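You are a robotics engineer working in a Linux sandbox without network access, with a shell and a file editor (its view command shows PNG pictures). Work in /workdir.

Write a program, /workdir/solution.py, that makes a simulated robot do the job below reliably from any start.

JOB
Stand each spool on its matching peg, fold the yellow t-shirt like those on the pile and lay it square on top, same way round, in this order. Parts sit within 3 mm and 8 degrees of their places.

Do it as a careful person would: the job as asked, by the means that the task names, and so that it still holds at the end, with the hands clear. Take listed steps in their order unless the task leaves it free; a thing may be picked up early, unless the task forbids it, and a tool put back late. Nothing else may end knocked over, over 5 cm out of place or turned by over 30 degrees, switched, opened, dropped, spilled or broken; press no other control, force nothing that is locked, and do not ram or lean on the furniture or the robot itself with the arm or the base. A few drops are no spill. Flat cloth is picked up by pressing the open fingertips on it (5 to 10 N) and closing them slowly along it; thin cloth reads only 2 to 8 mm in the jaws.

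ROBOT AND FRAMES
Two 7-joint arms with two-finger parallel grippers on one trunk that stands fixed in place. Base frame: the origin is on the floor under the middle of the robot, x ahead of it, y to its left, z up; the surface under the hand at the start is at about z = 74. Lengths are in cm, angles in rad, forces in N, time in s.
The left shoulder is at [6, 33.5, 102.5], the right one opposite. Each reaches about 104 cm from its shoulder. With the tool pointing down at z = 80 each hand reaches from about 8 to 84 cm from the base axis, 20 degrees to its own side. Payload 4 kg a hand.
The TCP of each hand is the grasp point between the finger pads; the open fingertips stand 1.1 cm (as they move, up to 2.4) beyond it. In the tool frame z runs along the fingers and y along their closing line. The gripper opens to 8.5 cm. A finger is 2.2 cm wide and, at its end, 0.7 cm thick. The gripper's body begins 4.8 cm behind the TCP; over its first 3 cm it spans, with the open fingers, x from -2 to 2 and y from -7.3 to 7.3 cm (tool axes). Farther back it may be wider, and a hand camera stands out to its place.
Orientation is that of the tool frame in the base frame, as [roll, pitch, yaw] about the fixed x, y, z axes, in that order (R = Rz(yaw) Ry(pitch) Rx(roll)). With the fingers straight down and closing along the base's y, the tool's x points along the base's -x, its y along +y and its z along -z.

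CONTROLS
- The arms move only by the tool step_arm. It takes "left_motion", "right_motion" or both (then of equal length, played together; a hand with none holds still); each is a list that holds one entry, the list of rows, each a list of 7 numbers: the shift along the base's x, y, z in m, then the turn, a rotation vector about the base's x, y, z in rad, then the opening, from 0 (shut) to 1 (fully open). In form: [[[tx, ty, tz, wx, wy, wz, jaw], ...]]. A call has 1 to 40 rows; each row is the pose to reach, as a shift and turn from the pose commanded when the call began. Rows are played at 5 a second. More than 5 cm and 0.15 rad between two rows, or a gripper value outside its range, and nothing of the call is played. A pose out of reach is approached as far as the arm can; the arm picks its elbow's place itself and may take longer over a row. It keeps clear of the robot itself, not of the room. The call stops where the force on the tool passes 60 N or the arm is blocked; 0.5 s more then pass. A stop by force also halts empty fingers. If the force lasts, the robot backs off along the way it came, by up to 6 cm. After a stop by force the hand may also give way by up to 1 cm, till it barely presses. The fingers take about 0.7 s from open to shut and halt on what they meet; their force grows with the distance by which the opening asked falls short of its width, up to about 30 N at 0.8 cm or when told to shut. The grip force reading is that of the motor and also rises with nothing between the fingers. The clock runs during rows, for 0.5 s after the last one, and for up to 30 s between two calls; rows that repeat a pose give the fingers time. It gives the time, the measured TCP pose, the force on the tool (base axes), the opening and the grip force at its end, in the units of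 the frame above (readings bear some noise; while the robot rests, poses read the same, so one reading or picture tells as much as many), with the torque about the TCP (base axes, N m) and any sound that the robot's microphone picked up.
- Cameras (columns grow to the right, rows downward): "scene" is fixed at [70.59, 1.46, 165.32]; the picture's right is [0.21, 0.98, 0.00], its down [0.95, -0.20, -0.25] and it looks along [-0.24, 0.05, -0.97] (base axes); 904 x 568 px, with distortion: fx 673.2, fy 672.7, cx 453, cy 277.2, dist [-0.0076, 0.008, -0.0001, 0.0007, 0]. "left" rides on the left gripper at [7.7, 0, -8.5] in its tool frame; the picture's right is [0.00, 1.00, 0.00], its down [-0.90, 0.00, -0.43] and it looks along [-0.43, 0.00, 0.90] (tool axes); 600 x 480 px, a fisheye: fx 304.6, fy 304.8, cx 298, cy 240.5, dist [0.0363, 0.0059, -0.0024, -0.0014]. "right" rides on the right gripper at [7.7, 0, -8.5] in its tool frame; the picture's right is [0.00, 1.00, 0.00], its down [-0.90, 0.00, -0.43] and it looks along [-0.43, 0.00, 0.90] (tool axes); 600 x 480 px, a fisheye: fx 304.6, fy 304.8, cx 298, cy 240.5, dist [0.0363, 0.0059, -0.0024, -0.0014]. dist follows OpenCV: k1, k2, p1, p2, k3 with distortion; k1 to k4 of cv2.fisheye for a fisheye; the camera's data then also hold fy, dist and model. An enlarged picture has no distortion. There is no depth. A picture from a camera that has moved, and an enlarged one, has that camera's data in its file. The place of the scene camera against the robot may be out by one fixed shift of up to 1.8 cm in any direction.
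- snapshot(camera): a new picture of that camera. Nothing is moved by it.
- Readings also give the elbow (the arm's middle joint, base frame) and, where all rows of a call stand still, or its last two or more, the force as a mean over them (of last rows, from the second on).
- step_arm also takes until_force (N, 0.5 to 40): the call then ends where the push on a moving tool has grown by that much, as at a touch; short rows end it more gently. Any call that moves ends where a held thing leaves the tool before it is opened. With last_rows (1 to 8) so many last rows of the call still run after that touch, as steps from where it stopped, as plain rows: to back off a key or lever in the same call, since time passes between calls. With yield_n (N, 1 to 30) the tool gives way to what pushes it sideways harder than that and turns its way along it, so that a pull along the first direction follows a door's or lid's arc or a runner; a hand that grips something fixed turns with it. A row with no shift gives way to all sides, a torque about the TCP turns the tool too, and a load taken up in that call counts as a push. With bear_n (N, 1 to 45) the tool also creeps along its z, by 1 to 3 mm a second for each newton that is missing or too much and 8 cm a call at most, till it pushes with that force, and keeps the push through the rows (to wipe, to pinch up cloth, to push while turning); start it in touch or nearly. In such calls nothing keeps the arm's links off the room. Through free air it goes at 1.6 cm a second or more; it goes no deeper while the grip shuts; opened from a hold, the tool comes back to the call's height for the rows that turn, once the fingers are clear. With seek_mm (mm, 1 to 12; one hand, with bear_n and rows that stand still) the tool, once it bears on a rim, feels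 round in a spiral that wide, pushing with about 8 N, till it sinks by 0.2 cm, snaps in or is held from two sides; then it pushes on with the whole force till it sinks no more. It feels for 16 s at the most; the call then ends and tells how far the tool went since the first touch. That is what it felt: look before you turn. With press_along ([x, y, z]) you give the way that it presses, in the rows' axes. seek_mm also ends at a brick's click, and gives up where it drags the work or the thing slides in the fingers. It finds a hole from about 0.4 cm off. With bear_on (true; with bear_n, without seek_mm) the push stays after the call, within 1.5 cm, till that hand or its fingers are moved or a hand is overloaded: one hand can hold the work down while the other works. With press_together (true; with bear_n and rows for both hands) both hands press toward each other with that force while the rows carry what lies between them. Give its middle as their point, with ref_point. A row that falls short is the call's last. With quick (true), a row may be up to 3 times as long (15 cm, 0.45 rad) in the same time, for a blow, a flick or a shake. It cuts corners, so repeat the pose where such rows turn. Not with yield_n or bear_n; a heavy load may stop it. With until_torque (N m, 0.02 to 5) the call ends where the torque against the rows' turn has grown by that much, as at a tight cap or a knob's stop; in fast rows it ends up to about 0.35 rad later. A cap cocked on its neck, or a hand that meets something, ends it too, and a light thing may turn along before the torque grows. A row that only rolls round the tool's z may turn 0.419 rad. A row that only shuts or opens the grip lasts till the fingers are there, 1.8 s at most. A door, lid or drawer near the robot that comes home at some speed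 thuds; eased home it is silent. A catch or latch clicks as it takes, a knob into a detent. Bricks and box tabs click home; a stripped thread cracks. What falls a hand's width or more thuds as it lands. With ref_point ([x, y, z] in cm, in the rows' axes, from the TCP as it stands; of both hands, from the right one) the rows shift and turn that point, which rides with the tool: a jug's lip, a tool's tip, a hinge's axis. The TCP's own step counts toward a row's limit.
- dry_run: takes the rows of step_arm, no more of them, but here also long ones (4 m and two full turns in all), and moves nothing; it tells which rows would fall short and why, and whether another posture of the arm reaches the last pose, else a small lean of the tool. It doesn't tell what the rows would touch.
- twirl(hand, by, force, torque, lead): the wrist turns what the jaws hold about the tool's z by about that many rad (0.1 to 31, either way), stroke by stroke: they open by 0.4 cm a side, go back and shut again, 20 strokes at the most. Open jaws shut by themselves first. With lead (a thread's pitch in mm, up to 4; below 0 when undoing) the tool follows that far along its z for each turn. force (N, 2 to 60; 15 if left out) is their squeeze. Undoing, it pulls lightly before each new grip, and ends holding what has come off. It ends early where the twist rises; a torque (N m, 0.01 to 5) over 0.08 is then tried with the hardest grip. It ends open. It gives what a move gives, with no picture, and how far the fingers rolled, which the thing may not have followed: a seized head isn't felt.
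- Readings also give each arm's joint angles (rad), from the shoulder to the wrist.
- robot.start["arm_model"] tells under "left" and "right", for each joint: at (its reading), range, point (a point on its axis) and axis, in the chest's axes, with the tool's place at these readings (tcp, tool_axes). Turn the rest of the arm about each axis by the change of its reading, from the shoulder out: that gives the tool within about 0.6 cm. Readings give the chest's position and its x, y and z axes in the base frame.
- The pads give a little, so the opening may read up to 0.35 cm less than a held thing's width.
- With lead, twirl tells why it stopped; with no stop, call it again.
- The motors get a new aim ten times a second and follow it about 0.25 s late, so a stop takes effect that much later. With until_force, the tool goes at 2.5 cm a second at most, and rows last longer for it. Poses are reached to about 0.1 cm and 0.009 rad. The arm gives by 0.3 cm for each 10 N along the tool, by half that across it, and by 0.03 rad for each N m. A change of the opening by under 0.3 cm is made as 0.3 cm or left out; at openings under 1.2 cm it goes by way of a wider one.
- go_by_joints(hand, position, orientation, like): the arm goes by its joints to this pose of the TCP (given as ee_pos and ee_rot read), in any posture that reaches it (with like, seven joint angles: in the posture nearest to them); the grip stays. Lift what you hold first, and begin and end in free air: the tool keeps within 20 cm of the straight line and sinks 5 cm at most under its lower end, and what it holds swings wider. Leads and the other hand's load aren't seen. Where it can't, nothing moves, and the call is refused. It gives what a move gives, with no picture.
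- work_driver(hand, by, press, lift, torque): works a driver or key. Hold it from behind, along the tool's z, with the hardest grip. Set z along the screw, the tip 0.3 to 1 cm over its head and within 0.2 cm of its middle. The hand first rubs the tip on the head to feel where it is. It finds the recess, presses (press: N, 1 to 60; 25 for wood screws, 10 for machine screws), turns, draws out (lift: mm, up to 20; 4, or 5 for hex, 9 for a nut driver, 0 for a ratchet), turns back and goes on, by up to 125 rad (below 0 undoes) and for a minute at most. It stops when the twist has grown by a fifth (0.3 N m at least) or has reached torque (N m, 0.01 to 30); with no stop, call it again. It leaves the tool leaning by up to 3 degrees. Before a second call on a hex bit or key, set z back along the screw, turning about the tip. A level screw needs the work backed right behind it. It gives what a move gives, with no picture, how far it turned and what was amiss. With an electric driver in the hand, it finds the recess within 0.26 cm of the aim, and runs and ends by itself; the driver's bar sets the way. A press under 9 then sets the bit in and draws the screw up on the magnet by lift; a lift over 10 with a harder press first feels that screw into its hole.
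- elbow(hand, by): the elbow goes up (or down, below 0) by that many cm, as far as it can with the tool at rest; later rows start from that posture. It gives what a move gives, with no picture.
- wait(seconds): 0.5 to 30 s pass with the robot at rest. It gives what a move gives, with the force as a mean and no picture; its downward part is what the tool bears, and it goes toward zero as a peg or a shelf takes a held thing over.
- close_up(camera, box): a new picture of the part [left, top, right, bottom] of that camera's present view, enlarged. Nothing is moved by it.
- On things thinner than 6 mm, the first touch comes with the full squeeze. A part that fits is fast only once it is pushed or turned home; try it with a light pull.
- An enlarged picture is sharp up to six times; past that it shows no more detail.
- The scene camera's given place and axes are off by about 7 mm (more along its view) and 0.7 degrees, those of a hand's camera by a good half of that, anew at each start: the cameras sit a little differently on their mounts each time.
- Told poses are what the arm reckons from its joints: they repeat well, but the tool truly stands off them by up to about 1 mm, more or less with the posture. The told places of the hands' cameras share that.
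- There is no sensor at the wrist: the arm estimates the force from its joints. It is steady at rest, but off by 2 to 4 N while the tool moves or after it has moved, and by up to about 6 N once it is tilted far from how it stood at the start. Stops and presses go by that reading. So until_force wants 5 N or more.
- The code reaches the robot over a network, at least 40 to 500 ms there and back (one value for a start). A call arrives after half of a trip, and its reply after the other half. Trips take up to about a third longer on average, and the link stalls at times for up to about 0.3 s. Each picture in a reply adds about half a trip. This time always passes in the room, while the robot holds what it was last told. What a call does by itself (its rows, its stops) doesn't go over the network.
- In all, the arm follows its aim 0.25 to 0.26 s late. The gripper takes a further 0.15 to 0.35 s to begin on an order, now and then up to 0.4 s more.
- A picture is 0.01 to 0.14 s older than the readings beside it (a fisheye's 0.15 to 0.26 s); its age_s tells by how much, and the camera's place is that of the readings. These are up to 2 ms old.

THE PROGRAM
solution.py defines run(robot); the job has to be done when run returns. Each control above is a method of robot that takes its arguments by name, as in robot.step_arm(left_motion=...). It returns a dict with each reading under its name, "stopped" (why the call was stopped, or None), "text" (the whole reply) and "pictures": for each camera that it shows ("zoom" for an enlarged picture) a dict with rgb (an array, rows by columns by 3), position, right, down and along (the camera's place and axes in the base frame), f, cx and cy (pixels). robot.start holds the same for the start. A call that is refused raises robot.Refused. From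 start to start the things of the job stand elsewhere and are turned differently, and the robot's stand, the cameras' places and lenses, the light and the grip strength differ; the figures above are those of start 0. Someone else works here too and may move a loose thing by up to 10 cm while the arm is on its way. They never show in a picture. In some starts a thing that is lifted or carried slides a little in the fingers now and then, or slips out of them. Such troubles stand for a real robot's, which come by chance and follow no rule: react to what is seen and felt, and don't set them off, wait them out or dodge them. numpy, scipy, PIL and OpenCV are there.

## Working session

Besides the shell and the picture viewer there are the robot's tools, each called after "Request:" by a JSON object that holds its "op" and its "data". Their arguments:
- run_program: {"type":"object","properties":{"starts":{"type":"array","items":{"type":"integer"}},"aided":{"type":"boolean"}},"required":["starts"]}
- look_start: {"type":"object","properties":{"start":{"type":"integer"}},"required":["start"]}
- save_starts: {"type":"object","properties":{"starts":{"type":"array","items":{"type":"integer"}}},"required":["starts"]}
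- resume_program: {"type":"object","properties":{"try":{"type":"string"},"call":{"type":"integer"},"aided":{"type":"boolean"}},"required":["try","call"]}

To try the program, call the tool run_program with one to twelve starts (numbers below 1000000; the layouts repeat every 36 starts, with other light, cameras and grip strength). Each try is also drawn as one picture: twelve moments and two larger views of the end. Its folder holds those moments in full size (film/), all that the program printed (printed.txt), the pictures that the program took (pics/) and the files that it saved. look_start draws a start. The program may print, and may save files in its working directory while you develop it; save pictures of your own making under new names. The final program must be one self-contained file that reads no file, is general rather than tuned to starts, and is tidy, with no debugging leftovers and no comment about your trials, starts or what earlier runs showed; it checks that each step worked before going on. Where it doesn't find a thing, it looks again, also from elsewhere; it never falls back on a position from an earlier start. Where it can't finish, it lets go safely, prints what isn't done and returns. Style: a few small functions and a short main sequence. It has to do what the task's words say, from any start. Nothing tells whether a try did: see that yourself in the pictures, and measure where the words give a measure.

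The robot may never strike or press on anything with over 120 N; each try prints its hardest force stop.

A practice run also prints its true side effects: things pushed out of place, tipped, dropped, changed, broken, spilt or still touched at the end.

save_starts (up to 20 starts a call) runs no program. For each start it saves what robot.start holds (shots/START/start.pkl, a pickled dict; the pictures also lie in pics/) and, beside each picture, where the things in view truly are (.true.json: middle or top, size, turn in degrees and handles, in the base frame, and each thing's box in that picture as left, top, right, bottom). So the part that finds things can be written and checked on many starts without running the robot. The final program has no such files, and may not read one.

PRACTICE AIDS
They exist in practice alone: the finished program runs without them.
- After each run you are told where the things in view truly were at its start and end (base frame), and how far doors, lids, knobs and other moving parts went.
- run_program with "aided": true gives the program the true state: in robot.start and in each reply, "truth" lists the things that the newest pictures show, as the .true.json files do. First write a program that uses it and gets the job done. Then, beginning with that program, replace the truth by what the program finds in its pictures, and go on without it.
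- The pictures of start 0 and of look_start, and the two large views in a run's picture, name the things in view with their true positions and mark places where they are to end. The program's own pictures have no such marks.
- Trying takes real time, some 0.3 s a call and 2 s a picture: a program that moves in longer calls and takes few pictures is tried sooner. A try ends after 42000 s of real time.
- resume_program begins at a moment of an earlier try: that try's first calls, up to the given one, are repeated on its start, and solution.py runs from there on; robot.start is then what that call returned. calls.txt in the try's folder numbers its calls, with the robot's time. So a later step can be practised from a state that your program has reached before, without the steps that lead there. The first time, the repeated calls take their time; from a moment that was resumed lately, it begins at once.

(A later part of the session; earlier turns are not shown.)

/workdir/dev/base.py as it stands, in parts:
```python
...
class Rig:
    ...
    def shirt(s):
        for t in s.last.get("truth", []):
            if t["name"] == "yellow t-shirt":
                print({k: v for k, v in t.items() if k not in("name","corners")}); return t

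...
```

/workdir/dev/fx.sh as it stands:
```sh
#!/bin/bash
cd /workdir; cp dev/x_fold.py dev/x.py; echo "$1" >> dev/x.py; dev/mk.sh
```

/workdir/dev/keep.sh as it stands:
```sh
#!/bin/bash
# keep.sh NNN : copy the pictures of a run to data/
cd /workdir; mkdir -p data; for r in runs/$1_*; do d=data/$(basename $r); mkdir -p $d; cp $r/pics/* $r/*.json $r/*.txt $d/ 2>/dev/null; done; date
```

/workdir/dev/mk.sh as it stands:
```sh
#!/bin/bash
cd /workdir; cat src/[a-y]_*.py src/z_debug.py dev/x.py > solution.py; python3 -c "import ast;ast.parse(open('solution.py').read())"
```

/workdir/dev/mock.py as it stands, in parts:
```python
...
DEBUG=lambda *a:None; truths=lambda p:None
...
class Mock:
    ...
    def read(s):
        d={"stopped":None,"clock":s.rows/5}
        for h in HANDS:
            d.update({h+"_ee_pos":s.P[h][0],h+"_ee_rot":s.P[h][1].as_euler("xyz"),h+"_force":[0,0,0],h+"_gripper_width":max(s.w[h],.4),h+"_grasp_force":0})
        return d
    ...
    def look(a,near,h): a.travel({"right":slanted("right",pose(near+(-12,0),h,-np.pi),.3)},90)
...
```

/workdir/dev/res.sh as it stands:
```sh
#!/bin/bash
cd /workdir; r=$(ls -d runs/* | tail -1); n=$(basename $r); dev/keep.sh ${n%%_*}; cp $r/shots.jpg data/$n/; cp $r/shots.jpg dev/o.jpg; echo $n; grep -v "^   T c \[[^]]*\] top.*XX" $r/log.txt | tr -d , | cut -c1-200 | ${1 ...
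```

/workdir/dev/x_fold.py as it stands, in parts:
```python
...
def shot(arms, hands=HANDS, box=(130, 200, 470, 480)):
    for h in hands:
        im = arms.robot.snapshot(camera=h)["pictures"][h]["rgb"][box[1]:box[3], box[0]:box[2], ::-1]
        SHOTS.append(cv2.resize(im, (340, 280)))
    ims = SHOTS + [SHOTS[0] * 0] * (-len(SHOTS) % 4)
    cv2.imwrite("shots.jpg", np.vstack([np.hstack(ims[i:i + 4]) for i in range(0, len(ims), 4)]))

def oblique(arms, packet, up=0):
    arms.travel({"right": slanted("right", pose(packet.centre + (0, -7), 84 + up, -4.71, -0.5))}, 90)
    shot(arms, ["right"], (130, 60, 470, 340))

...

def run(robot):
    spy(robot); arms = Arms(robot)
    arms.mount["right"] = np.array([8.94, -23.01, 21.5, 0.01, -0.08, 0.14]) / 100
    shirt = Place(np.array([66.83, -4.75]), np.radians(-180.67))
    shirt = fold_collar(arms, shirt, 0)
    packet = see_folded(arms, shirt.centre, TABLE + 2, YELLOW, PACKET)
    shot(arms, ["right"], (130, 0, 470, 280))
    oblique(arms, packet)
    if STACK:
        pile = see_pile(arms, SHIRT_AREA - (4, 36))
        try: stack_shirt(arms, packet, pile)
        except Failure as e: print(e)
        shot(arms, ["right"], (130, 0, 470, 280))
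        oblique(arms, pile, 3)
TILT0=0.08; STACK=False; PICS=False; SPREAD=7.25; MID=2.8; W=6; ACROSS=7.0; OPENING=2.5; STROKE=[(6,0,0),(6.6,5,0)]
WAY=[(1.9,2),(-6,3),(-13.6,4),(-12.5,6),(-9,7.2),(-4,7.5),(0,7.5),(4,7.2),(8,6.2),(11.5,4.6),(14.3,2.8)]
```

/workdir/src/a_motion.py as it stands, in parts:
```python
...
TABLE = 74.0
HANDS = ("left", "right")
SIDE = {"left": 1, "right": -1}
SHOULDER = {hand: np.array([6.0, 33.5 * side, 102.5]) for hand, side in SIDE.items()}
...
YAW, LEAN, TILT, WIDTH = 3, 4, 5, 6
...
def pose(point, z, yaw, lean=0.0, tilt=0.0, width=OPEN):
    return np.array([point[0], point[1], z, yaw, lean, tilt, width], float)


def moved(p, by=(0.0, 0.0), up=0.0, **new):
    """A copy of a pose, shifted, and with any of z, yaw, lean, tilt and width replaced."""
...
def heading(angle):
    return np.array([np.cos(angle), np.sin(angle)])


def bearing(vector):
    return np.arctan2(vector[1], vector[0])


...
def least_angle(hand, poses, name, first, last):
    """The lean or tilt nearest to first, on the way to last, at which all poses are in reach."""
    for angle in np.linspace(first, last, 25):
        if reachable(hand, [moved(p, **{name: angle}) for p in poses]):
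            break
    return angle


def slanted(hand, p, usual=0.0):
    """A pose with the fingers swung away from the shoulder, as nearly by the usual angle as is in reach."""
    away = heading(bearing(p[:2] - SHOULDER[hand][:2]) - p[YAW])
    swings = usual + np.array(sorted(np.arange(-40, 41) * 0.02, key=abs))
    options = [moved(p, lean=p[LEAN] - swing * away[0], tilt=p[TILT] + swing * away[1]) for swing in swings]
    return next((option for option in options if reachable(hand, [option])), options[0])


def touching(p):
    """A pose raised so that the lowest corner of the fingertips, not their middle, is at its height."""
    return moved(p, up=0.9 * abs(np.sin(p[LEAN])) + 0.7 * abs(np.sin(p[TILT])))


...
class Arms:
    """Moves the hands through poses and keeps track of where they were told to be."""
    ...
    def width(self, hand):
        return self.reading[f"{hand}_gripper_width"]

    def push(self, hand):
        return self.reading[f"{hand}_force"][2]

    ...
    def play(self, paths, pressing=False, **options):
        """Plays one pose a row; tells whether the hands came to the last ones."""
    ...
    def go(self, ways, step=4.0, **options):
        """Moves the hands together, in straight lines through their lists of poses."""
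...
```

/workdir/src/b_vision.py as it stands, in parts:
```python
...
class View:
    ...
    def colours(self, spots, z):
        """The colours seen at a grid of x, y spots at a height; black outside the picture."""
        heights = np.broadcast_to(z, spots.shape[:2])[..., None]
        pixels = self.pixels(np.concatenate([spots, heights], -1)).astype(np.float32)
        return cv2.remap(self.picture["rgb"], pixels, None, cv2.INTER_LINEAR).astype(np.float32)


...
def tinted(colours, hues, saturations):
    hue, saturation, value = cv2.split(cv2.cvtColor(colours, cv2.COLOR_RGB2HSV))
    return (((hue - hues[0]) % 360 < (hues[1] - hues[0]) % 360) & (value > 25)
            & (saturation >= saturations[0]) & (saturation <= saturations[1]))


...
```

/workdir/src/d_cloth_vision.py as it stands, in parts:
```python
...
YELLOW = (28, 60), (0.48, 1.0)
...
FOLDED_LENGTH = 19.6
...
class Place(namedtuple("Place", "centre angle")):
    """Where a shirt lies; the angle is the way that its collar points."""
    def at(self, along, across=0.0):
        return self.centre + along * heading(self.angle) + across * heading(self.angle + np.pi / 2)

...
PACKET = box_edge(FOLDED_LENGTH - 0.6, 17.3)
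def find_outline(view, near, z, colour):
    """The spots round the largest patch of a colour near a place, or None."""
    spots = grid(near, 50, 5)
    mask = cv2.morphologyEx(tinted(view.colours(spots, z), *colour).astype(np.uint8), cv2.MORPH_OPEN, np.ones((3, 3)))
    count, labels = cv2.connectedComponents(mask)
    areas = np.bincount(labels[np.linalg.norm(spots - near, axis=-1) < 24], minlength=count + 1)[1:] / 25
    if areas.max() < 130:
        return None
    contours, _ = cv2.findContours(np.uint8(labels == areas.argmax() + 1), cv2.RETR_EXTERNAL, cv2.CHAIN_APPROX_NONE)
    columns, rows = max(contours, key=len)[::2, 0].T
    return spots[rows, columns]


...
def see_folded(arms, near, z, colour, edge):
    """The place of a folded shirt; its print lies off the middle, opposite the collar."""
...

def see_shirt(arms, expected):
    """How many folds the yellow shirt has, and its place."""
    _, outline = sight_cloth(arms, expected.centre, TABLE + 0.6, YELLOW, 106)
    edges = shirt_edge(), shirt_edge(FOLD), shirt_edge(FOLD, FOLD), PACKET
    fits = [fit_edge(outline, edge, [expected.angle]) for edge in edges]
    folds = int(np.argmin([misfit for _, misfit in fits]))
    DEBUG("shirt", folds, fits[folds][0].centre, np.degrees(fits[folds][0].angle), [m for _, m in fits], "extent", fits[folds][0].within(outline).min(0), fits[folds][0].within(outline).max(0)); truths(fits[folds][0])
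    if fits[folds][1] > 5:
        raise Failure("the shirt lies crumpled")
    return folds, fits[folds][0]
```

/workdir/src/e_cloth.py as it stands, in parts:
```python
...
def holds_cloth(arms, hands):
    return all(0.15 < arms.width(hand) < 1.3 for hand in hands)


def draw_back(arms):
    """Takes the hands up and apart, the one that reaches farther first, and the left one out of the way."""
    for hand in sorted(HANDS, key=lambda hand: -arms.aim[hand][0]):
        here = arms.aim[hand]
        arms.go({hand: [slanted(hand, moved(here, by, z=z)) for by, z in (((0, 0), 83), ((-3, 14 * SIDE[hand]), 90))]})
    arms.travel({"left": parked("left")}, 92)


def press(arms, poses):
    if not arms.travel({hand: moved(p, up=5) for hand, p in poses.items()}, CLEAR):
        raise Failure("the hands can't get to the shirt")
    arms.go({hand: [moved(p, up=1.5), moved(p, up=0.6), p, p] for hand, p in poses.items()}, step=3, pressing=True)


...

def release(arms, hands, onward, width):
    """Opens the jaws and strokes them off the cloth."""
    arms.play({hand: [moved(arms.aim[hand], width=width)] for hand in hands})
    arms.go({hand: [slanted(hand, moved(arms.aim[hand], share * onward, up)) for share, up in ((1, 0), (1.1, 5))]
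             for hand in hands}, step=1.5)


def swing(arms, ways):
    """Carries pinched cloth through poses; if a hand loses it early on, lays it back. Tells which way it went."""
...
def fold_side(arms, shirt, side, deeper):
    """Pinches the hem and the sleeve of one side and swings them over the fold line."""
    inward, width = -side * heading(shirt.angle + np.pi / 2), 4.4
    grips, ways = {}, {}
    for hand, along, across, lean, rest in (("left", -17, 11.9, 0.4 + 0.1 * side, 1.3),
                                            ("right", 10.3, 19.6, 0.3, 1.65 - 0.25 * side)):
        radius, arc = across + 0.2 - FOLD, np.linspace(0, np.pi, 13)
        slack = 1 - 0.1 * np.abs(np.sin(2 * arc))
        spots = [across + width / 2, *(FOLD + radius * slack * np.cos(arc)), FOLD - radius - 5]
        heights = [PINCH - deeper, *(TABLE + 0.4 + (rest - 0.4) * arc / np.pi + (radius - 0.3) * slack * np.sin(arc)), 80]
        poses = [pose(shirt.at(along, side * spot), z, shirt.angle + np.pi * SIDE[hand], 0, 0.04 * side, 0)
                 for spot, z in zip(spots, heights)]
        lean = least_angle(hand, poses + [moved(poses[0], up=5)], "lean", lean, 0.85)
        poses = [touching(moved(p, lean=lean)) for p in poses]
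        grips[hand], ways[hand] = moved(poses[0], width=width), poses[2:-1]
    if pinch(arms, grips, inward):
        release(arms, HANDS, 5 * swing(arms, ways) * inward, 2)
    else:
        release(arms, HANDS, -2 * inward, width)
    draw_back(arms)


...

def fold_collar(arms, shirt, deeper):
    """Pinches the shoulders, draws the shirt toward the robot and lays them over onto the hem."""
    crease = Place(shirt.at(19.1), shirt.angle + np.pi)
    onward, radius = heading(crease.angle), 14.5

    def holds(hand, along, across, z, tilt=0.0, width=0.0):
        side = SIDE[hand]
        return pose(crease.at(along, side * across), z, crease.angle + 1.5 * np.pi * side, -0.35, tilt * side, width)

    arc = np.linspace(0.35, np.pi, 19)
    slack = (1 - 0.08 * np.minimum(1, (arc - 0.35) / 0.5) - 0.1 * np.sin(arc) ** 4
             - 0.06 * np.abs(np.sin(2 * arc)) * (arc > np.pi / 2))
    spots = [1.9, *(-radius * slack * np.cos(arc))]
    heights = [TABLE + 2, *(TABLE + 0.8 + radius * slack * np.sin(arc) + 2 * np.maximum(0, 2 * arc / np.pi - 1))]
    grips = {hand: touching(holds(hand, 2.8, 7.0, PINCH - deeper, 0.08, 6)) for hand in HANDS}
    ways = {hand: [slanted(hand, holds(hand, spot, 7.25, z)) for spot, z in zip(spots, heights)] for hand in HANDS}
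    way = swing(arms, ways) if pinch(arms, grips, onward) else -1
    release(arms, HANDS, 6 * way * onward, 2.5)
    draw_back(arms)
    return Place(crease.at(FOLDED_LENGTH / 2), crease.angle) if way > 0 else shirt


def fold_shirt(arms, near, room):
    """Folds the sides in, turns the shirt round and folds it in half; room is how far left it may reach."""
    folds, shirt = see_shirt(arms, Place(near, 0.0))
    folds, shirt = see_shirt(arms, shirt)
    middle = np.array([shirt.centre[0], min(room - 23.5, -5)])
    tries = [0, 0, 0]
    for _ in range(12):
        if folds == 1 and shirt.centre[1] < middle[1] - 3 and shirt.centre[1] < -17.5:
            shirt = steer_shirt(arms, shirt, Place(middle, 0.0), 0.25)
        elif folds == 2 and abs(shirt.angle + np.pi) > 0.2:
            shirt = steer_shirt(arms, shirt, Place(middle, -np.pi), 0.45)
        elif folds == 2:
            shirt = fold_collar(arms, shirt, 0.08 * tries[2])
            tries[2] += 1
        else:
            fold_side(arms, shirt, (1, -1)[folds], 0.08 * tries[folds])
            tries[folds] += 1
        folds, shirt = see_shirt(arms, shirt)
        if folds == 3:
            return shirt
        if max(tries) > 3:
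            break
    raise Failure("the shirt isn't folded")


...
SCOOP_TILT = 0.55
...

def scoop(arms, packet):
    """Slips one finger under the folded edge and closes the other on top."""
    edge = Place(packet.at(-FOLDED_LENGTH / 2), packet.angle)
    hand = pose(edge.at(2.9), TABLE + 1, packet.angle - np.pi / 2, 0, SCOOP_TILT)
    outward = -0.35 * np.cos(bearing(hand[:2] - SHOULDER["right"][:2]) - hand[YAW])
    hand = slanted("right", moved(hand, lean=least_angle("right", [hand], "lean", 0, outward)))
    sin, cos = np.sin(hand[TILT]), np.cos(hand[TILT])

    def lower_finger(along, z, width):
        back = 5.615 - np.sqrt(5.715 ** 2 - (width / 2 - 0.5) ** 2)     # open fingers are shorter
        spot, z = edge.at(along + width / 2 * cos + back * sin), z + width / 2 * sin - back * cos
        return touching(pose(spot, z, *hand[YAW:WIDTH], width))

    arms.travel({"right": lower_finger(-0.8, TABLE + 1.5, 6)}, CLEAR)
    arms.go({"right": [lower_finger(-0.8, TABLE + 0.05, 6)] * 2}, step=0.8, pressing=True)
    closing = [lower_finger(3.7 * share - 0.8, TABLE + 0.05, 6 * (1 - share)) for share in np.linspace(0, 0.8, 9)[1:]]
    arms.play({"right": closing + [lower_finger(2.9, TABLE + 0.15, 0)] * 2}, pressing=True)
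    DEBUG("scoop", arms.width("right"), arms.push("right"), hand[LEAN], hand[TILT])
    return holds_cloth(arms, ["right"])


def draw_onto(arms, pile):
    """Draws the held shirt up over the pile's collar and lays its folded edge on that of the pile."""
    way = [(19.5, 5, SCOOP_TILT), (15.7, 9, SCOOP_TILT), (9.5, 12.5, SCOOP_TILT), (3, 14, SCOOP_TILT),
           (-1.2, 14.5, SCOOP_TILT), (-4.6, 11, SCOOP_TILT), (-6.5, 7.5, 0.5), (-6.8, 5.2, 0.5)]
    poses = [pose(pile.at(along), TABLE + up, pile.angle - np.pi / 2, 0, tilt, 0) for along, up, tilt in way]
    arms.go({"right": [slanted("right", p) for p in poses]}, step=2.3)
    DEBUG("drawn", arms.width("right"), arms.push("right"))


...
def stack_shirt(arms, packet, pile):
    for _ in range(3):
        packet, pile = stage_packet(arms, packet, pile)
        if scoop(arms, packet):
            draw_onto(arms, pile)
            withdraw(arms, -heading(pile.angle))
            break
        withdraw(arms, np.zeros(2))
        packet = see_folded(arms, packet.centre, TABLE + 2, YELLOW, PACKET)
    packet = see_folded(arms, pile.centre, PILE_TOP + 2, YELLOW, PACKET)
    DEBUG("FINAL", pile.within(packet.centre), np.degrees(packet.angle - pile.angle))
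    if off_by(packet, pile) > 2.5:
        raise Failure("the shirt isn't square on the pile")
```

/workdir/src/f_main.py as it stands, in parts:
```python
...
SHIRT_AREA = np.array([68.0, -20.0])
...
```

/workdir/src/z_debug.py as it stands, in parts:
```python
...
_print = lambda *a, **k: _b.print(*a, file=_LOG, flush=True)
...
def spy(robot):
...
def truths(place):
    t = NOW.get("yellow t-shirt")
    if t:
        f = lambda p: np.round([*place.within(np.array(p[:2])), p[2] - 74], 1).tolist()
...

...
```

View /workdir/dev/o.jpg

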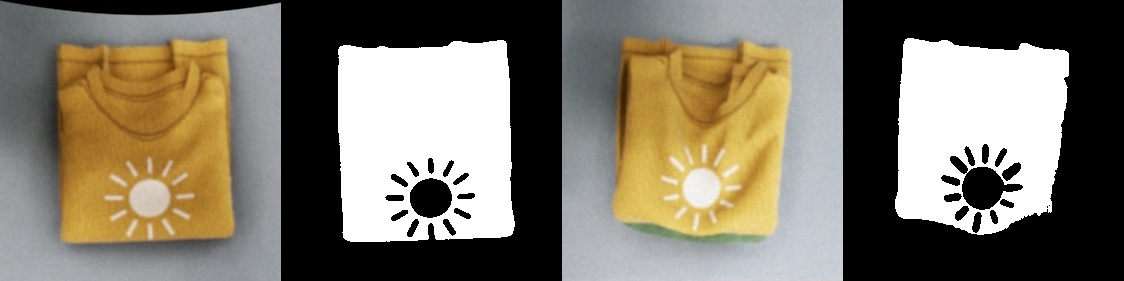

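```bash
cd /workdir; cp -r src dev/src_v1; cat > dev/e.py <<'E'
from dev.sub import sub
import re
sub('d_cloth_vision.py','''    contours, _ = cv2.findContours(np.uint8(labels == areas.argmax() + 1), cv2.RETR_EXTERNAL, cv2.CHAIN_APPROX_NONE)
''','''    patch = cv2.morphologyEx(np.uint8(labels == areas.argmax() + 1), cv2.MORPH_CLOSE, np.ones((7, 7)))
    contours, _ = cv2.findContours(patch, cv2.RETR_EXTERNAL, cv2.CHAIN_APPROX_NONE)
''')
sub('d_cloth_vision.py','''def see_shirt(''','''def see_hem(arms, place, expected):
    """How far along from a place the shirt ends."""
    alongs = expected + np.arange(-4, 4, 0.1)
    spots = np.array([[place.at(along, across) for across in np.arange(-8, 8.5, 0.5)] for along in alongs])
    cloth = tinted(arms.look("right").colours(spots, TABLE + 1), *YELLOW).mean(1) > 0.4
    return alongs[cloth][-1] if cloth.any() else expected


def see_shirt(''')
s=open('src/e_cloth.py').read()
a=s.index('def fold_collar'); b=s.index('def fold_shirt')
s=s[:a]+'''def fold_collar(arms, shirt, deeper):
    """Takes the shoulders, draws the shirt toward the robot and rolls them over onto the hem.

    The hands keep low, so that the sleeves have no room to fall open.
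    """
    top = Place(shirt.at(19.1), shirt.angle + np.pi)
    onward = heading(top.angle)

    def holds(hand, along, up, tilt):
        side = SIDE[hand]
        return pose(top.at(along, side * 7.1), TABLE + up, top.angle + 1.5 * np.pi * side, -0.35, tilt * side, 0)

    def ways(*stations):
        return {hand: [slanted(hand, holds(hand, *station)) for station in stations] for hand in HANDS}

    way = -1
    if scoop(arms, {hand: holds(hand, 3.9, -0.05 - deeper, 0.5) for hand in HANDS}, onward, 4.9, 5.5):
        way = swing(arms, ways((2, 1.5, 0.5), (-3, 2.5, 0.5), (-9, 3, 0.5), (-15.5, 4, 0.5), (-14, 6, 0.4), (-10, 7.2, 0.3),
                               (-4, 7.5, 0.15), (0, 7.5, 0), (4, 7.4, 0), (8, 7, 0), (12, 5.8, 0)))
    if way > 0:
        hem = see_hem(arms, top, 21.8)
        end = hem - 3.9 + 0.7 * (hem - 22.2)
        DEBUG("hem", hem, end, [arms.width(h) for h in HANDS]); truths(top)
        arms.go(ways((end - 2, 4, 0), (end, 2.6, 0)), step=2)
    release(arms, HANDS, 5 * way * onward, 2.5)
    draw_back(arms)
    return Place(top.at(12), top.angle) if way > 0 else shirt


'''+s[b:]
a=s.index('def scoop'); b=s.index('def draw_onto')
s=s[:a]+'''def take_packet(arms, packet):
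    """Takes the folded shirt by the middle of its folded edge."""
    grip = pose(packet.at(2.9 - FOLDED_LENGTH / 2), TABLE + 0.05, packet.angle - np.pi / 2, 0, SCOOP_TILT, 0)
    outward = -0.35 * np.cos(bearing(grip[:2] - SHOULDER["right"][:2]) - grip[YAW])
    grip = slanted("right", moved(grip, lean=least_angle("right", [moved(grip, up=1)], "lean", 0, outward)))
    return scoop(arms, {"right": grip}, heading(packet.angle), 3.7, 6)


'''+s[b:]
s=s.replace('if scoop(arms, packet):','if take_packet(arms, packet):')
s=s.replace('''def release(''','''def scoop(arms, grips, inward, length, width):
    """Slides the lower fingers of tilted hands under an edge of cloth while the upper ones close on top."""
    def closing(p, share):
        sin, cos, half = abs(np.sin(p[TILT])), np.cos(p[TILT]), (1 - share) * width / 2
        short = 5.615 - np.sqrt(5.715 ** 2 - (half - 0.5) ** 2)     # open fingers are shorter
        by = (share - 1) * length + half * cos + short * sin
        return touching(moved(p, by * inward, half * sin - short * cos + 0.1 * (share == 1), width=2 * half))

    press(arms, {hand: closing(p, 0) for hand, p in grips.items()})
    shares = [*np.linspace(0.1, 0.8, 8), 1, 1]
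    arms.play({hand: [closing(p, share) for share in shares] for hand, p in grips.items()}, pressing=True)
    DEBUG("scoop", [arms.width(h) for h in grips], [arms.push(h) for h in grips], [arms.aim[h][LEAN] for h in grips], [arms.aim[h][TILT] for h in grips])
    return holds_cloth(arms, grips)


def release(''')
s=s.replace('0.15 < arms.width(hand) < 1.3','0.1 < arms.width(hand) < 1.3')
open('src/e_cloth.py','w').write(s)
E
dev/py dev/e.py; cat dev/mock.py
```

```text
import pickle, glob
for f in sorted(glob.glob("/workdir/src/[a-y]_*.py")): exec(open(f).read())
DEBUG=lambda *a:None; truths=lambda p:None
import sys, traceback
class Mock:
    class Refused(Exception): pass
    def __init__(s):
        s.P={h:(tcp(parked(h)),rotation(parked(h))) for h in HANDS}; s.w={h:8.5 for h in HANDS}; s.rows=0; s.bad={}; s.start=s.read()
    def read(s):
        d={"stopped":None,"clock":s.rows/5}
        for h in HANDS:
            d.update({h+"_ee_pos":s.P[h][0],h+"_ee_rot":s.P[h][1].as_euler("xyz"),h+"_force":[0,0,0],h+"_gripper_width":max(s.w[h],.4),h+"_grasp_force":0})
        return d
    def step_arm(s,**k):
        who=[f.name for f in traceback.extract_stack() if f.name not in("<module>","play","go","step_arm","travel","fold_shirt","stack_shirt")]
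        for h in HANDS:
            if h+"_motion" not in k: continue
            p0,R0=s.P[h]; last=s.P[h]
            for r in k[h+"_motion"][0]:
                p,R=p0+100*np.array(r[:3]),Rotation.from_rotvec(r[3:6])*R0
                if np.linalg.norm(p-last[0])>5 or (R*last[1].inv()).magnitude()>.15: s.bad[h[0]+" ROW "+"/".join(who)]=round(float(np.linalg.norm(p-last[0])),1),round((R*last[1].inv()).magnitude(),2)
                d=np.linalg.norm(p-31.05*R.apply([0,0,1])-SHOULDER[h])
                if not 27.5<d<72.6: key=h[0]+" "+"/".join(who); s.bad[key]=max(s.bad.get(key,50),round(float(d),1),key=lambda v:abs(v-50))
                last=(p,R); s.w[h]=r[6]*8.5
            s.P[h]=last; n=len(k[h+"_motion"][0])
        s.rows+=n+2.5
        return s.read()
L=pickle.load(open('dev/layouts.pkl','rb'))
for i in sorted(L):
    x0,yc,px,py,t=L[i]
    if px is None: px,py,t=x0+15,yc-36,0
    robot=Mock(); arms=Arms(robot); st={"folds":0}; leans=[]
    _fs,_fc=globals().setdefault("FS",fold_side),globals().setdefault("FC",fold_collar)
    def fold_side(a,s,side,d): FS(a,s,side,d); st["folds"]+=1
    def fold_collar(a,s,d): st["folds"]+=1; return FC(a,s,d)
    def look(a,near,h): a.travel({"right":slanted("right",pose(near+(-12,0),h,-np.pi),.3)},90)
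    def see_shirt(a,e): look(a,e.centre,106); return st["folds"],(e if st["folds"] else Place(np.array([x0+20,yc]),0.))
    pile=Place(np.array([px,py]),np.radians(t))
    def see_folded(a,near,z,c,e): look(a,near,z+22); return Place(near,pile.angle)
    see_pile=lambda a,near: (look(a,near,99),pile)[1]
    DEBUG=lambda *a: leans.append(np.round(a[3],2).tolist() if a[0]=="pinch" else round(float(a[1]),2) if a[0]=="slid" else np.round(a[3:],2).tolist()) if a[0] in("pinch","slid","scoop") else None
    pk=fold_shirt(arms,SHIRT_AREA,yc+36.9); stack_shirt(arms,pk,pile); clear_hands(arms)
    print(i,L[i],"%.0fs"%(robot.rows/5),leans,robot.bad)
```

```bash
cd /workdir; cat > dev/e.py <<'E'
from dev.sub import sub
sub('e_cloth.py','''    grips, ways = {}, {}
    for hand, along, across, lean, rest in (("left", -17, 11.9, 0.4 + 0.1 * side, 1.3),
                                            ("right", 10.3, 19.6, 0.3, 1.65 - 0.25 * side)):
''','''    grips, ways, lean = {}, {}, 0.0
    for hand, along, across, usual, rest in (("right", 10.3, 19.6, 0.3, 1.65 - 0.25 * side), ("left", -17, 11.9, 0.5, 1.3)):
''')
sub('e_cloth.py','''"lean", lean, 0.85)
        poses = [touching(moved(p, lean=lean)) for p in poses]
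        grips''','''"lean", max(lean, usual), 0.85)
        poses = [touching(moved(p, lean=lean)) for p in poses]
        grips''')
sub('dev/mock.py','''h+"_grasp_force":0})''','''h+"_grasp_force":0,h+"_joint angles":[0]*7,h+"_elbow":SHOULDER[h]})''')
sub('dev/mock.py','''    see_pile=''','''    see_hem=lambda a,p,e:22.2
    see_pile=''')
E
dev/py dev/e.py; dev/py dev/mock.py | tr -d ' ' | cut -c1-230
```

```text
0(52.0,-15.0,72.7,-51.3,5.0)145s[[0.57,0.57],[0.3,0.53],[[-0.35,-0.35],[0.5,-0.5]],0.72,[[-0.09],[0.55]]]{}
1(47.0,-15.0,62.1,-50.7,7.0)144s[[0.41,0.5],[0.3,0.5],[[-0.35,-0.35],[0.5,-0.5]],0.45,[[0.0],[0.55]]]{}
2(47.0,-20.0,63.1,-57.3,-25.0)164s[[0.32,0.5],[0.3,0.5],[[-0.35,-0.35],[0.5,-0.5]],0.5,[[0.0],[0.55]]]{}
3(47.0,-10.0,59.3,-45.4,-15.0)142s[[0.55,0.55],[0.3,0.5],[[-0.35,-0.35],[0.5,-0.5]],0.45,[[0.0],[0.55]]]{}
4(47.0,-20.0,61.1,-58.6,9.0)164s[[0.32,0.5],[0.3,0.5],[[-0.35,-0.35],[0.5,-0.5]],0.45,[[0.0],[0.55]]]{}
5(52.0,-25.0,68.2,-60.7,4.0)165s[[0.39,0.5],[0.32,0.5],[[-0.35,-0.35],[0.5,-0.5]],0.63,[[0.0],[0.55]]]{}
6(47.0,-20.0,58.0,-53.8,4.0)164s[[0.32,0.5],[0.3,0.5],[[-0.35,-0.35],[0.5,-0.5]],0.45,[[0.0],[0.55]]]{}
7(47.0,-15.0,59.0,-51.8,-20.0)144s[[0.41,0.5],[0.3,0.5],[[-0.35,-0.35],[0.5,-0.5]],0.45,[[0.0],[0.55]]]{}
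8(47.0,-20.0,61.7,-55.5,-25.0)163s[[0.32,0.5],[0.3,0.5],[[-0.35,-0.35],[0.5,-0.5]],0.45,[[0.0],[0.55]]]{}
9(47.0,-10.0,57.7,-45.1,-7.0)141s[[0.55,0.55],[0.3,0.5],[[-0.35,-0.35],[0.5,-0.5]],0.45,[[0.0],[0.55]]]{}
10(47.0,-20.0,62.5,-56.3,-13.0)163s[[0.32,0.5],[0.3,0.5],[[-0.35,-0.35],[0.5,-0.5]],0.47,[[0.0],[0.55]]]{}
11(47.0,-15.0,67.3,-52.5,13.0)144s[[0.41,0.5],[0.3,0.5],[[-0.35,-0.35],[0.5,-0.5]],0.5,[[0.0],[0.55]]]{}
12(47.0,-20.0,68.5,-57.7,38.0)165s[[0.32,0.5],[0.3,0.5],[[-0.35,-0.35],[0.5,-0.5]],0.45,[[0.0],[0.55]]]{}
13(47.0,-20.0,70.3,-56.8,36.0)165s[[0.32,0.5],[0.3,0.5],[[-0.35,-0.35],[0.5,-0.5]],0.45,[[0.0],[0.55]]]{}
14(47.0,-20.0,65.3,-56.7,-8.0)163s[[0.32,0.5],[0.3,0.5],[[-0.35,-0.35],[0.5,-0.5]],0.55,[[0.0],[0.55]]]{}
15(47.0,-30.0,66.7,-67.9,-23.0)165s[[0.3,0.5],[0.3,0.5],[[-0.35,-0.35],[0.5,-0.5]],0.8,[[-0.04],[0.61]]]{'rfold_collar/fold_collar/scoop/press':27.5}
16(52.0,-25.0,67.6,-62.8,-6.0)165s[[0.39,0.5],[0.32,0.5],[[-0.35,-0.35],[0.5,-0.5]],0.68,[[0.0],[0.55]]]{}
17(47.0,-25.0,64.3,-61.7,1.0)165s[[0.3,0.5],[0.3,0.5],[[-0.35,-0.35],[0.5,-0.5]],0.53,[[0.0],[0.55]]]{}
18(47.0,-20.0,71.5,-57.2,5.0)165s[[0.32,0.5],[0.3,0.5],[[-0.35,-0.35],[0.5,-0.5]],0.72,[[-0.12],[0.57]]]{}
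19(47.0,-25.0,68.8,-61.5,-23.0)165s[[0.3,0.5],[0.3,0.5],[[-0.35,-0.35],[0.5,-0.5]],0.75,[[-0.01],[0.59]]]{}
20(47.0,-15.0,60.1,-53.6,16.0)144s[[0.41,0.5],[0.3,0.5],[[-0.35,-0.35],[0.5,-0.5]],0.45,[[0.0],[0.55]]]{}
21(47.0,-20.0,60.5,-54.1,5.0)164s[[0.32,0.5],[0.3,0.5],[[-0.35,-0.35],[0.5,-0.5]],0.45,[[0.0],[0.55]]]{}
22(47.0,-10.0,58.6,-46.5,12.0)142s[[0.55,0.55],[0.3,0.5],[[-0.35,-0.35],[0.5,-0.5]],0.45,[[0.0],[0.55]]]{}
23(52.0,-25.0,75.3,-62.7,32.0)166s[[0.39,0.5],[0.32,0.5],[[-0.35,-0.35],[0.5,-0.5]],0.67,[[-0.26],[0.56]]]{}
24(47.0,-25.0,55.9,-58.0,2.0)164s[[0.3,0.5],[0.3,0.5],[[-0.35,-0.35],[0.5,-0.5]],0.45,[[0.0],[0.55]]]{}
25(47.0,-30.0,63.7,-66.8,-14.0)165s[[0.3,0.5],[0.3,0.5],[[-0.35,-0.35],[0.5,-0.5]],0.65,[[0.0],[0.55]]]{'rfold_collar/fold_collar/scoop/press':27.5}
26(47.0,-15.0,58.1,-53.1,3.0)144s[[0.41,0.5],[0.3,0.5],[[-0.35,-0.35],[0.5,-0.5]],0.45,[[0.0],[0.55]]]{}
27(47.0,-15.0,58.9,-52.5,4.0)144s[[0.41,0.5],[0.3,0.5],[[-0.35,-0.35],[0.5,-0.5]],0.45,[[0.0],[0.55]]]{}
28(47.0,-20.0,None,None,None)164s[[0.32,0.5],[0.3,0.5],[[-0.35,-0.35],[0.5,-0.5]],0.45,[[0.0],[0.55]]]{}
29(47.0,-20.0,None,None,None)164s[[0.32,0.5],[0.3,0.5],[[-0.35,-0.35],[0.5,-0.5]],0.45,[[0.0],[0.55]]]{}
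30(47.0,-20.0,None,None,None)164s[[0.32,0.5],[0.3,0.5],[[-0.35,-0.35],[0.5,-0.5]],0.45,[[0.0],[0.55]]]{}
31(47.0,-20.0,67.5,-59.2,26.0)165s[[0.32,0.5],[0.3,0.5],[[-0.35,-0.35],[0.5,-0.5]],0.45,[[0.0],[0.55]]]{}
32(47.0,-25.0,69.1,-63.5,14.0)165s[[0.3,0.5],[0.3,0.5],[[-0.35,-0.35],[0.5,-0.5]],0.63,[[-0.06],[0.55]]]{}
33(52.0,-10.0,None,None,None)143s[[0.71,0.71],[0.35,0.5],[[-0.35,-0.35],[0.5,-0.5]],0.5,[[0.0],[0.55]]]{}
34(47.0,-20.0,None,None,None)164s[[0.32,0.5],[0.3,0.5],[[-0.35,-0.35],[0.5,-0.5]],0.45,[[0.0],[0.55]]]{}
35(47.0,-20.0,56.3,-53.8,-2.0)164s[[0.32,0.5],[0.3,0.5],[[-0.35,-0.35],[0.5,-0.5]],0.45,[[0.0],[0.55]]]{}
```

```bash
cd /workdir; python3 - <<'E'
s=open('/workdir/dev/x_fold.py').read()
a=s.index('def fold_collar'); b=s.index('def run(')
open('/workdir/dev/x_shots.py','w').write(s[:a])
s=s[:a]+s[b:]
s=s[:s.index('TILT0=0.08')]+"STACK=True\n"
open('/workdir/dev/x_fold.py','w').write(s)
E
dev/fx.sh ''
```

```text
(no output)
```

Request:
{"op": "resume_program", "data": {"try": "030_start117", "call": 119, "aided": true}}

```text
start 117: the program ran to its end; ended at 357 s after 41 calls; force stops 0; side effects: none; picture: runs/038_start117/film.png
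truly, at the start (base frame, cm): red spool middle [60.2, 20.0, 76.0], turned -47.0 degrees; white spool middle [67.5, 16.1, 76.0], turned -125.0 degrees; blue spool middle [52.6, 21.6, 76.0], turned -113.0 degrees; orange spool middle [70.3, 21.6, 76.0], turned 89.0 degrees; green spool middle [48.2, 15.5, 76.0], turned 17.0 degrees; yellow t-shirt middle [67.5, -10.0, 74.2], its own corners (two of the hem, then the upper outer ends) [[47.0, -25.0, 74.2], [47.0, 5.1, 74.3], [77.6, 13.1, 74.3], [77.6, -33.0, 74.3]], the middle of its top edge [85.5, -10.0, 74.2], 100% lying open; spool holder middle [64.0, 29.5, 76.3], turned 0.0 degrees
truly, at the end (base frame, cm): red spool middle [54.7, 29.5, 77.6], turned -35.0 degrees; white spool middle [59.4, 29.6, 77.6], turned -108.0 degrees; blue spool middle [64.0, 29.6, 77.6], turned -99.0 degrees; orange spool middle [68.6, 29.6, 77.6], turned 73.0 degrees; green spool middle [73.2, 29.6, 77.6], turned 38.0 degrees; yellow t-shirt middle [56.5, -44.6, 79.2], its own corners (two of the hem, then the upper outer ends) [[69.5, -40.5, 78.9], [69.4, -48.5, 79.1], [56.1, -39.7, 79.7], [55.9, -49.2, 79.0]], the middle of its top edge [62.7, -46.3, 78.8], 31% lying open; folded green t-shirt middle [57.7, -45.1, 77.0], turned -97.0 degrees; folded blue t-shirt middle [58.2, -44.7, 75.0], turned -100.0 degrees; spool holder middle [64.0, 29.6, 76.3], turned 0.0 degrees
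the shirt isn't square on the pile
```

```bash
cd /workdir; dev/res.sh; head -12 data/038*/trace.txt | tr -d ,
```

```text
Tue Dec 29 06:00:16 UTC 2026
038_start117
scoop [0.19 0.29] [1.3 0.9] [-0.35 -0.35] [0.5 -0.5]
hem 21.5 17.11 [0.19 0.29]
   T c [8.6 0.1 1.5] top 81.9 neck [11.0 -0.6 6.3] corners [20.6 4.6 1.8] [21.2 -2.1 1.8] [7.5 5.3 1.9] [8.7 -4.4 0.8]
folded [60.77 -4.28] 3.93 misfit 0.5 print [-5.81 -0.42] extent [-9.65 -8.58] [9.85 8.55]
   T c [-1.3 -0.1 1.2] top 77.5 neck [5.8 -1.0 1.0] corners [9.8 3.7 1.7] [10.1 -3.2 1.8] [-1.5 4.9 2.1] [-1.8 -4.5 0.9]
folded [57.46 -45.09] -6.92 misfit 1.24 print [-3.41 -0.01] extent [-9.32 -8.45] [9.38 8.45]
   T c [-2.9 40.5 1.2] top 77.5 neck [4.2 41.0 1.0] corners [7.3 46.4 1.7] [8.9 39.7 1.8] [-4.1 45.4 2.1] [-2.5 36.1 0.9]
folded [57.35 -45.03] -6.65 misfit 1.25 print [-3.2 -0.17] extent [-9.29 -8.43] [9.33 8.52]
   T c [-2.6 40.5 1.2] top 77.5 neck [4.5 40.9 1.0] corners [7.6 46.3 1.7] [9.2 39.6 1.8] [-3.7 45.4 2.1] [-2.2 36.1 0.9]
slid 0.45 1.2
folded [57.38 -45.03] -6.6 misfit 1.23 print [-3.21 -0.16] extent [-9.28 -8.46] [9.41 8.57]
   T c [26.6 0.1 1.1] top 77.3 neck [33.7 -0.7 0.8] corners [37.6 4.3 1.8] [38.3 -2.5 1.8] [26.4 5.0 1.7] [26.3 -4.4 0.9]
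folded [85.6 -47.86] -3.83 misfit 5.16 print [-5.63 -0.57] extent [-10.04 -8.57] [9.57 8.5]
   T c [-1.8 -0.3 1.1] top 77.3 neck [5.3 -1.4 0.8] corners [9.4 3.4 1.8] [9.7 -3.4 1.8] [-1.7 4.7 1.7] [-2.3 -4.7 0.9]
scoop [0.72] [1.9] [0.0] [0.55]
drawn 0.67 1.2
folded [58.81 -44.54] 0.86 misfit 3.27 print [-5.54 0.93] extent [-9.77 -8.4] [9.83 8.44]
   T c [-2.3 -0.0 5.2] top 81.8 neck [3.9 -1.8 4.8] corners [10.8 3.9 4.9] [10.5 -4.1 5.1] [-2.6 4.9 5.7] [-3.0 -4.6 5.0]
FINAL [1.36 0.66] 7.46
step_arm 256.6 l tcp [48 3 83] el [26 21 138] q [0.6 0.6 -0.1 2.2 -0.3 -0.3 -2.0] r tcp [48 -12 83] el [30 -32 137] q [0.1 0.6 -0.5 2.3 -0.4 -0.4 -1.6]
step_arm 258.3 l tcp [48 3 78] el [31 19 134] q [0.5 0.7 -0.1 2.2 -0.2 -0.4 -2.0] r tcp [48 -12 78] el [35 -32 133] q [0.1 0.8 -0.5 2.4 -0.3 -0.6 -1.6]
step_arm 261.5 l tcp [51 3 77] el [32 20 133] q [0.5 0.8 -0.1 2.2 -0.2 -0.4 -2.0] r tcp [50 -12 77] el [36 -32 132] q [0.0 0.8 -0.5 2.3 -0.3 -0.5 -1.6]
step_arm 267.1 l tcp [60 3 82] el [38 26 130] q [0.2 0.9 -0.2 1.3 -0.2 0.8 -1.8] r tcp [60 -13 82] el [36 -27 132] q [0.2 0.8 0.1 1.5 -0.5 0.9 -1.4]
step_arm 269.1 l tcp [65 3 79] el [41 25 125] q [0.2 1.0 -0.2 1.1 -0.2 0.9 -1.7] r tcp [65 -13 79] el [40 -26 127] q [0.2 1.0 0.1 1.3 -0.5 0.9 -1.4]
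step_arm 270.4 l tcp [65 3 79] el [41 25 125] q [0.2 1.0 -0.2 1.1 -0.2 0.9 -1.7] r tcp [65 -13 79] el [40 -26 127] q [0.2 1.0 0.1 1.3 -0.5 0.9 -1.4]
step_arm 272.6 l tcp [70 3 84] el [42 25 122] q [0.2 1.1 -0.1 0.8 -0.2 1.2 -1.8] r tcp [70 -13 84] el [41 -26 125] q [0.2 1.0 0.1 0.9 -0.5 1.2 -1.5]
step_arm 274.3 l tcp [67 17 92] el [38 33 130] q [0.0 0.9 -0.2 1.0 -0.2 1.2 -1.6] r tcp [70 -13 84] el [41 -26 125] q [0.2 1.0 0.1 0.9 -0.5 1.2 -1.5]
step_arm 276.8 l tcp [67 17 92] el [38 33 130] q [0.0 0.9 -0.2 1.0 -0.2 1.3 -1.6] r tcp [67 -27 92] el [37 -34 131] q [-0.0 0.8 0.1 1.0 -0.5 1.3 -1.4]
step_arm 281.1 l tcp [46 29 104] el [16 36 143] q [-0.3 0.3 -0.5 1.6 0.1 1.3 -0.2] r tcp [67 -27 92] el [37 -34 131] q [-0.0 0.8 0.1 1.0 -0.5 1.3 -1.4]
step_arm 286.1 l tcp [46 29 104] el [16 36 143] q [-0.3 0.3 -0.5 1.6 0.1 1.3 -0.2] r tcp [47 -5 100] el [17 -28 143] q [0.5 0.3 -0.1 1.7 0.1 0.8 -0.6]
step_arm 291.2 l tcp [46 29 104] el [16 36 143] q [-0.3 0.3 -0.5 1.6 0.1 1.3 -0.2] r tcp [61 -12 86] el [36 -30 132] q [0.1 0.8 0.0 1.4 -0.6 1.0 -1.3]
```

View /workdir/dev/o.jpg

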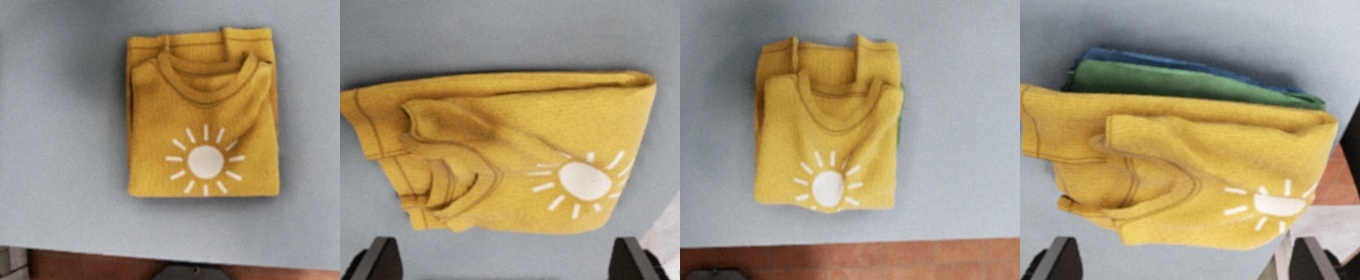

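```bash
cd /workdir; cat dev/x_shots.py > dev/x_fold.py; cat >> dev/x_fold.py <<'E'
def T(arms, place, note):
    arms.robot.snapshot(camera="right"); _print(note, end=""); truths(place)

def fold_collar(arms, shirt, deeper):
    top = Place(shirt.at(19.1), shirt.angle + np.pi)
    onward = heading(top.angle)
    def holds(hand, along, up, tilt=0):
        side = SIDE[hand]
        return pose(top.at(along, side * 7.1), TABLE + up, top.angle + 1.5 * np.pi * side, -0.35, tilt * side, 0)
    def ways(*stations):
        return {hand: [slanted(hand, holds(hand, *station)) for station in stations] for hand in HANDS}
    scoop(arms, {hand: holds(hand, 3.9, -0.05 - deeper, 0.5) for hand in HANDS}, onward, 4.9, 5.5)
    for part in PARTS:
        way = swing(arms, ways(*part)); T(arms, top, str(part[-1]))
    release(arms, HANDS, 5 * way * onward, 2.5)
    draw_back(arms)
    return Place(top.at(12), top.angle) if way > 0 else shirt

_draw, _withdraw = draw_onto, withdraw
def draw_onto(arms, pile):
    T(arms, pile, "scooped"); _draw(arms, pile); T(arms, pile, "drawn")

def see_pile(arms, near): return Place(np.array([57.35, -45.03]), np.radians(-6.6))
def run(robot):
    spy(robot); arms = Arms(robot)
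    arms.mount["right"] = np.array([8.94, -23.01, 21.5, 0.01, -0.08, 0.14]) / 100
    shirt = Place(np.array([66.83, -4.75]), np.radians(-180.67))
    shirt = fold_collar(arms, shirt, 0)
    packet = see_folded(arms, shirt.centre, TABLE + 2, YELLOW, PACKET)
    shot(arms, ["right"], (130, 0, 470, 280))
    oblique(arms, packet)
    if STACK:
        pile = see_pile(arms, SHIRT_AREA - (4, 36))
        try: stack_shirt(arms, packet, pile)
        except Failure as e: print(e)
        shot(arms, ["right"], (130, 0, 470, 280))
        oblique(arms, pile, 3)
STACK=True
DRAW=[(2, 1.5, 0.5), (-3, 2.5, 0.5), (-9, 3, 0.5), (-15.5, 4, 0.5)]
E
dev/fx.sh 'PARTS=[DRAW+[(-13,7.5,.4),(-8,10,.3),(0,11,.1)],[(6,11.3),(11.5,10.8)],[(15.5,7),(18,2.6)]]'
```

```text
(no output)
```

Request:
{"op": "resume_program", "data": {"try": "030_start117", "call": 119, "aided": true}}

```text
start 117: the program ran to its end; ended at 335 s after 38 calls; force stops 0; side effects: none; picture: runs/039_start117/film.png
truly, at the start (base frame, cm): red spool middle [60.2, 20.0, 76.0], turned -47.0 degrees; white spool middle [67.5, 16.1, 76.0], turned -125.0 degrees; blue spool middle [52.6, 21.6, 76.0], turned -113.0 degrees; orange spool middle [70.3, 21.6, 76.0], turned 89.0 degrees; green spool middle [48.2, 15.5, 76.0], turned 17.0 degrees; yellow t-shirt middle [67.5, -10.0, 74.2], its own corners (two of the hem, then the upper outer ends) [[47.0, -25.0, 74.2], [47.0, 5.1, 74.3], [77.6, 13.1, 74.3], [77.6, -33.0, 74.3]], the middle of its top edge [85.5, -10.0, 74.2], 100% lying open; spool holder middle [64.0, 29.5, 76.3], turned 0.0 degrees
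truly, at the end (base frame, cm): red spool middle [54.7, 29.5, 77.6], turned -35.0 degrees; white spool middle [59.4, 29.6, 77.6], turned -108.0 degrees; blue spool middle [64.0, 29.6, 77.6], turned -99.0 degrees; orange spool middle [68.6, 29.6, 77.6], turned 73.0 degrees; green spool middle [73.2, 29.6, 77.6], turned 38.0 degrees; yellow t-shirt middle [57.5, -45.3, 79.3], its own corners (two of the hem, then the upper outer ends) [[67.8, -42.2, 79.4], [67.1, -49.7, 79.6], [59.8, -40.7, 80.1], [59.4, -49.6, 79.5]], the middle of its top edge [65.6, -47.6, 78.6], 27% lying open; folded green t-shirt middle [57.7, -45.1, 77.0], turned -97.0 degrees; folded blue t-shirt middle [58.2, -44.7, 75.0], turned -100.0 degrees; spool holder middle [64.0, 29.6, 76.3], turned 0.0 degrees
```

```bash
cd /workdir; dev/res.sh
```

```text
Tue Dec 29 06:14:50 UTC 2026
039_start117
scoop [0.19 0.29] [1.1 0.9] [-0.35 -0.35] [0.5 -0.5]
(0 11 0.1)
   T c [3.5 0.3 2.6] top 86.8 neck [-1.3 -0.7 11.2] corners [19.6 4.2 1.8] [20.0 -2.2 1.8] [-1.6 5.4 4.9] [2.5 -3.0 3.3]
(11.5 10.8)
   T c [9.2 0.3 2.7] top 86.8 neck [10.4 -0.7 11.1] corners [19.6 4.2 1.8] [20.0 -2.4 1.8] [9.9 5.6 4.5] [11.8 -3.3 3.0]
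(18 2.6)
   T c [11.0 0.2 1.3] top 78.4 neck [17.0 -0.7 3.4] corners [19.7 4.2 1.8] [20.2 -2.4 1.8] [12.3 5.2 2.3] [13.0 -3.7 1.4]
folded [59.41 -4.27] 0.77 misfit 1.41 print [-3.45 -0.55] extent [-9.13 -8.7] [9.77 8.7]
   T c [-0.7 -0.1 1.3] top 77.7 neck [8.4 -0.8 1.2] corners [8.1 3.8 1.6] [8.4 -2.9 1.6] [0.8 4.9 2.3] [1.1 -4.1 1.6]
slid 0.45 0.6
folded [85.02 -47.77] -4.0 misfit 1.61 print [-3.64 -0.83] extent [-9.13 -8.51] [9.6 8.5]
   T c [-0.7 -0.4 1.2] top 77.4 neck [8.5 -1.1 1.1] corners [8.3 3.6 1.6] [8.6 -3.2 1.6] [0.9 4.4 1.9] [1.2 -4.5 1.6]
scoop [0.41] [0.2] [0.0] [0.55]
scooped
   T c [27.1 -0.1 1.2] top 77.2 neck [36.0 -0.5 0.7] corners [35.9 4.4 1.6] [36.6 -2.4 1.7] [28.5 4.8 2.0] [29.2 -3.9 1.6]
drawn 0.36 0.8
drawn
   T c [0.1 -0.3 5.3] top 81.6 neck [8.4 -1.6 4.7] corners [10.1 4.0 5.4] [10.2 -3.5 5.6] [1.9 4.6 6.1] [2.5 -4.3 5.5]
folded [57.76 -45.3] -5.08 misfit 3.04 print [-4.15 -0.58] extent [-9.28 -8.56] [9.21 8.36]
   T c [-0.3 -0.0 5.3] top 81.6 neck [8.0 -1.6 4.6] corners [9.7 4.0 5.4] [9.7 -3.6 5.6] [1.6 4.8 6.1] [2.0 -4.1 5.5]
FINAL [0.44 -0.22] 1.52
```

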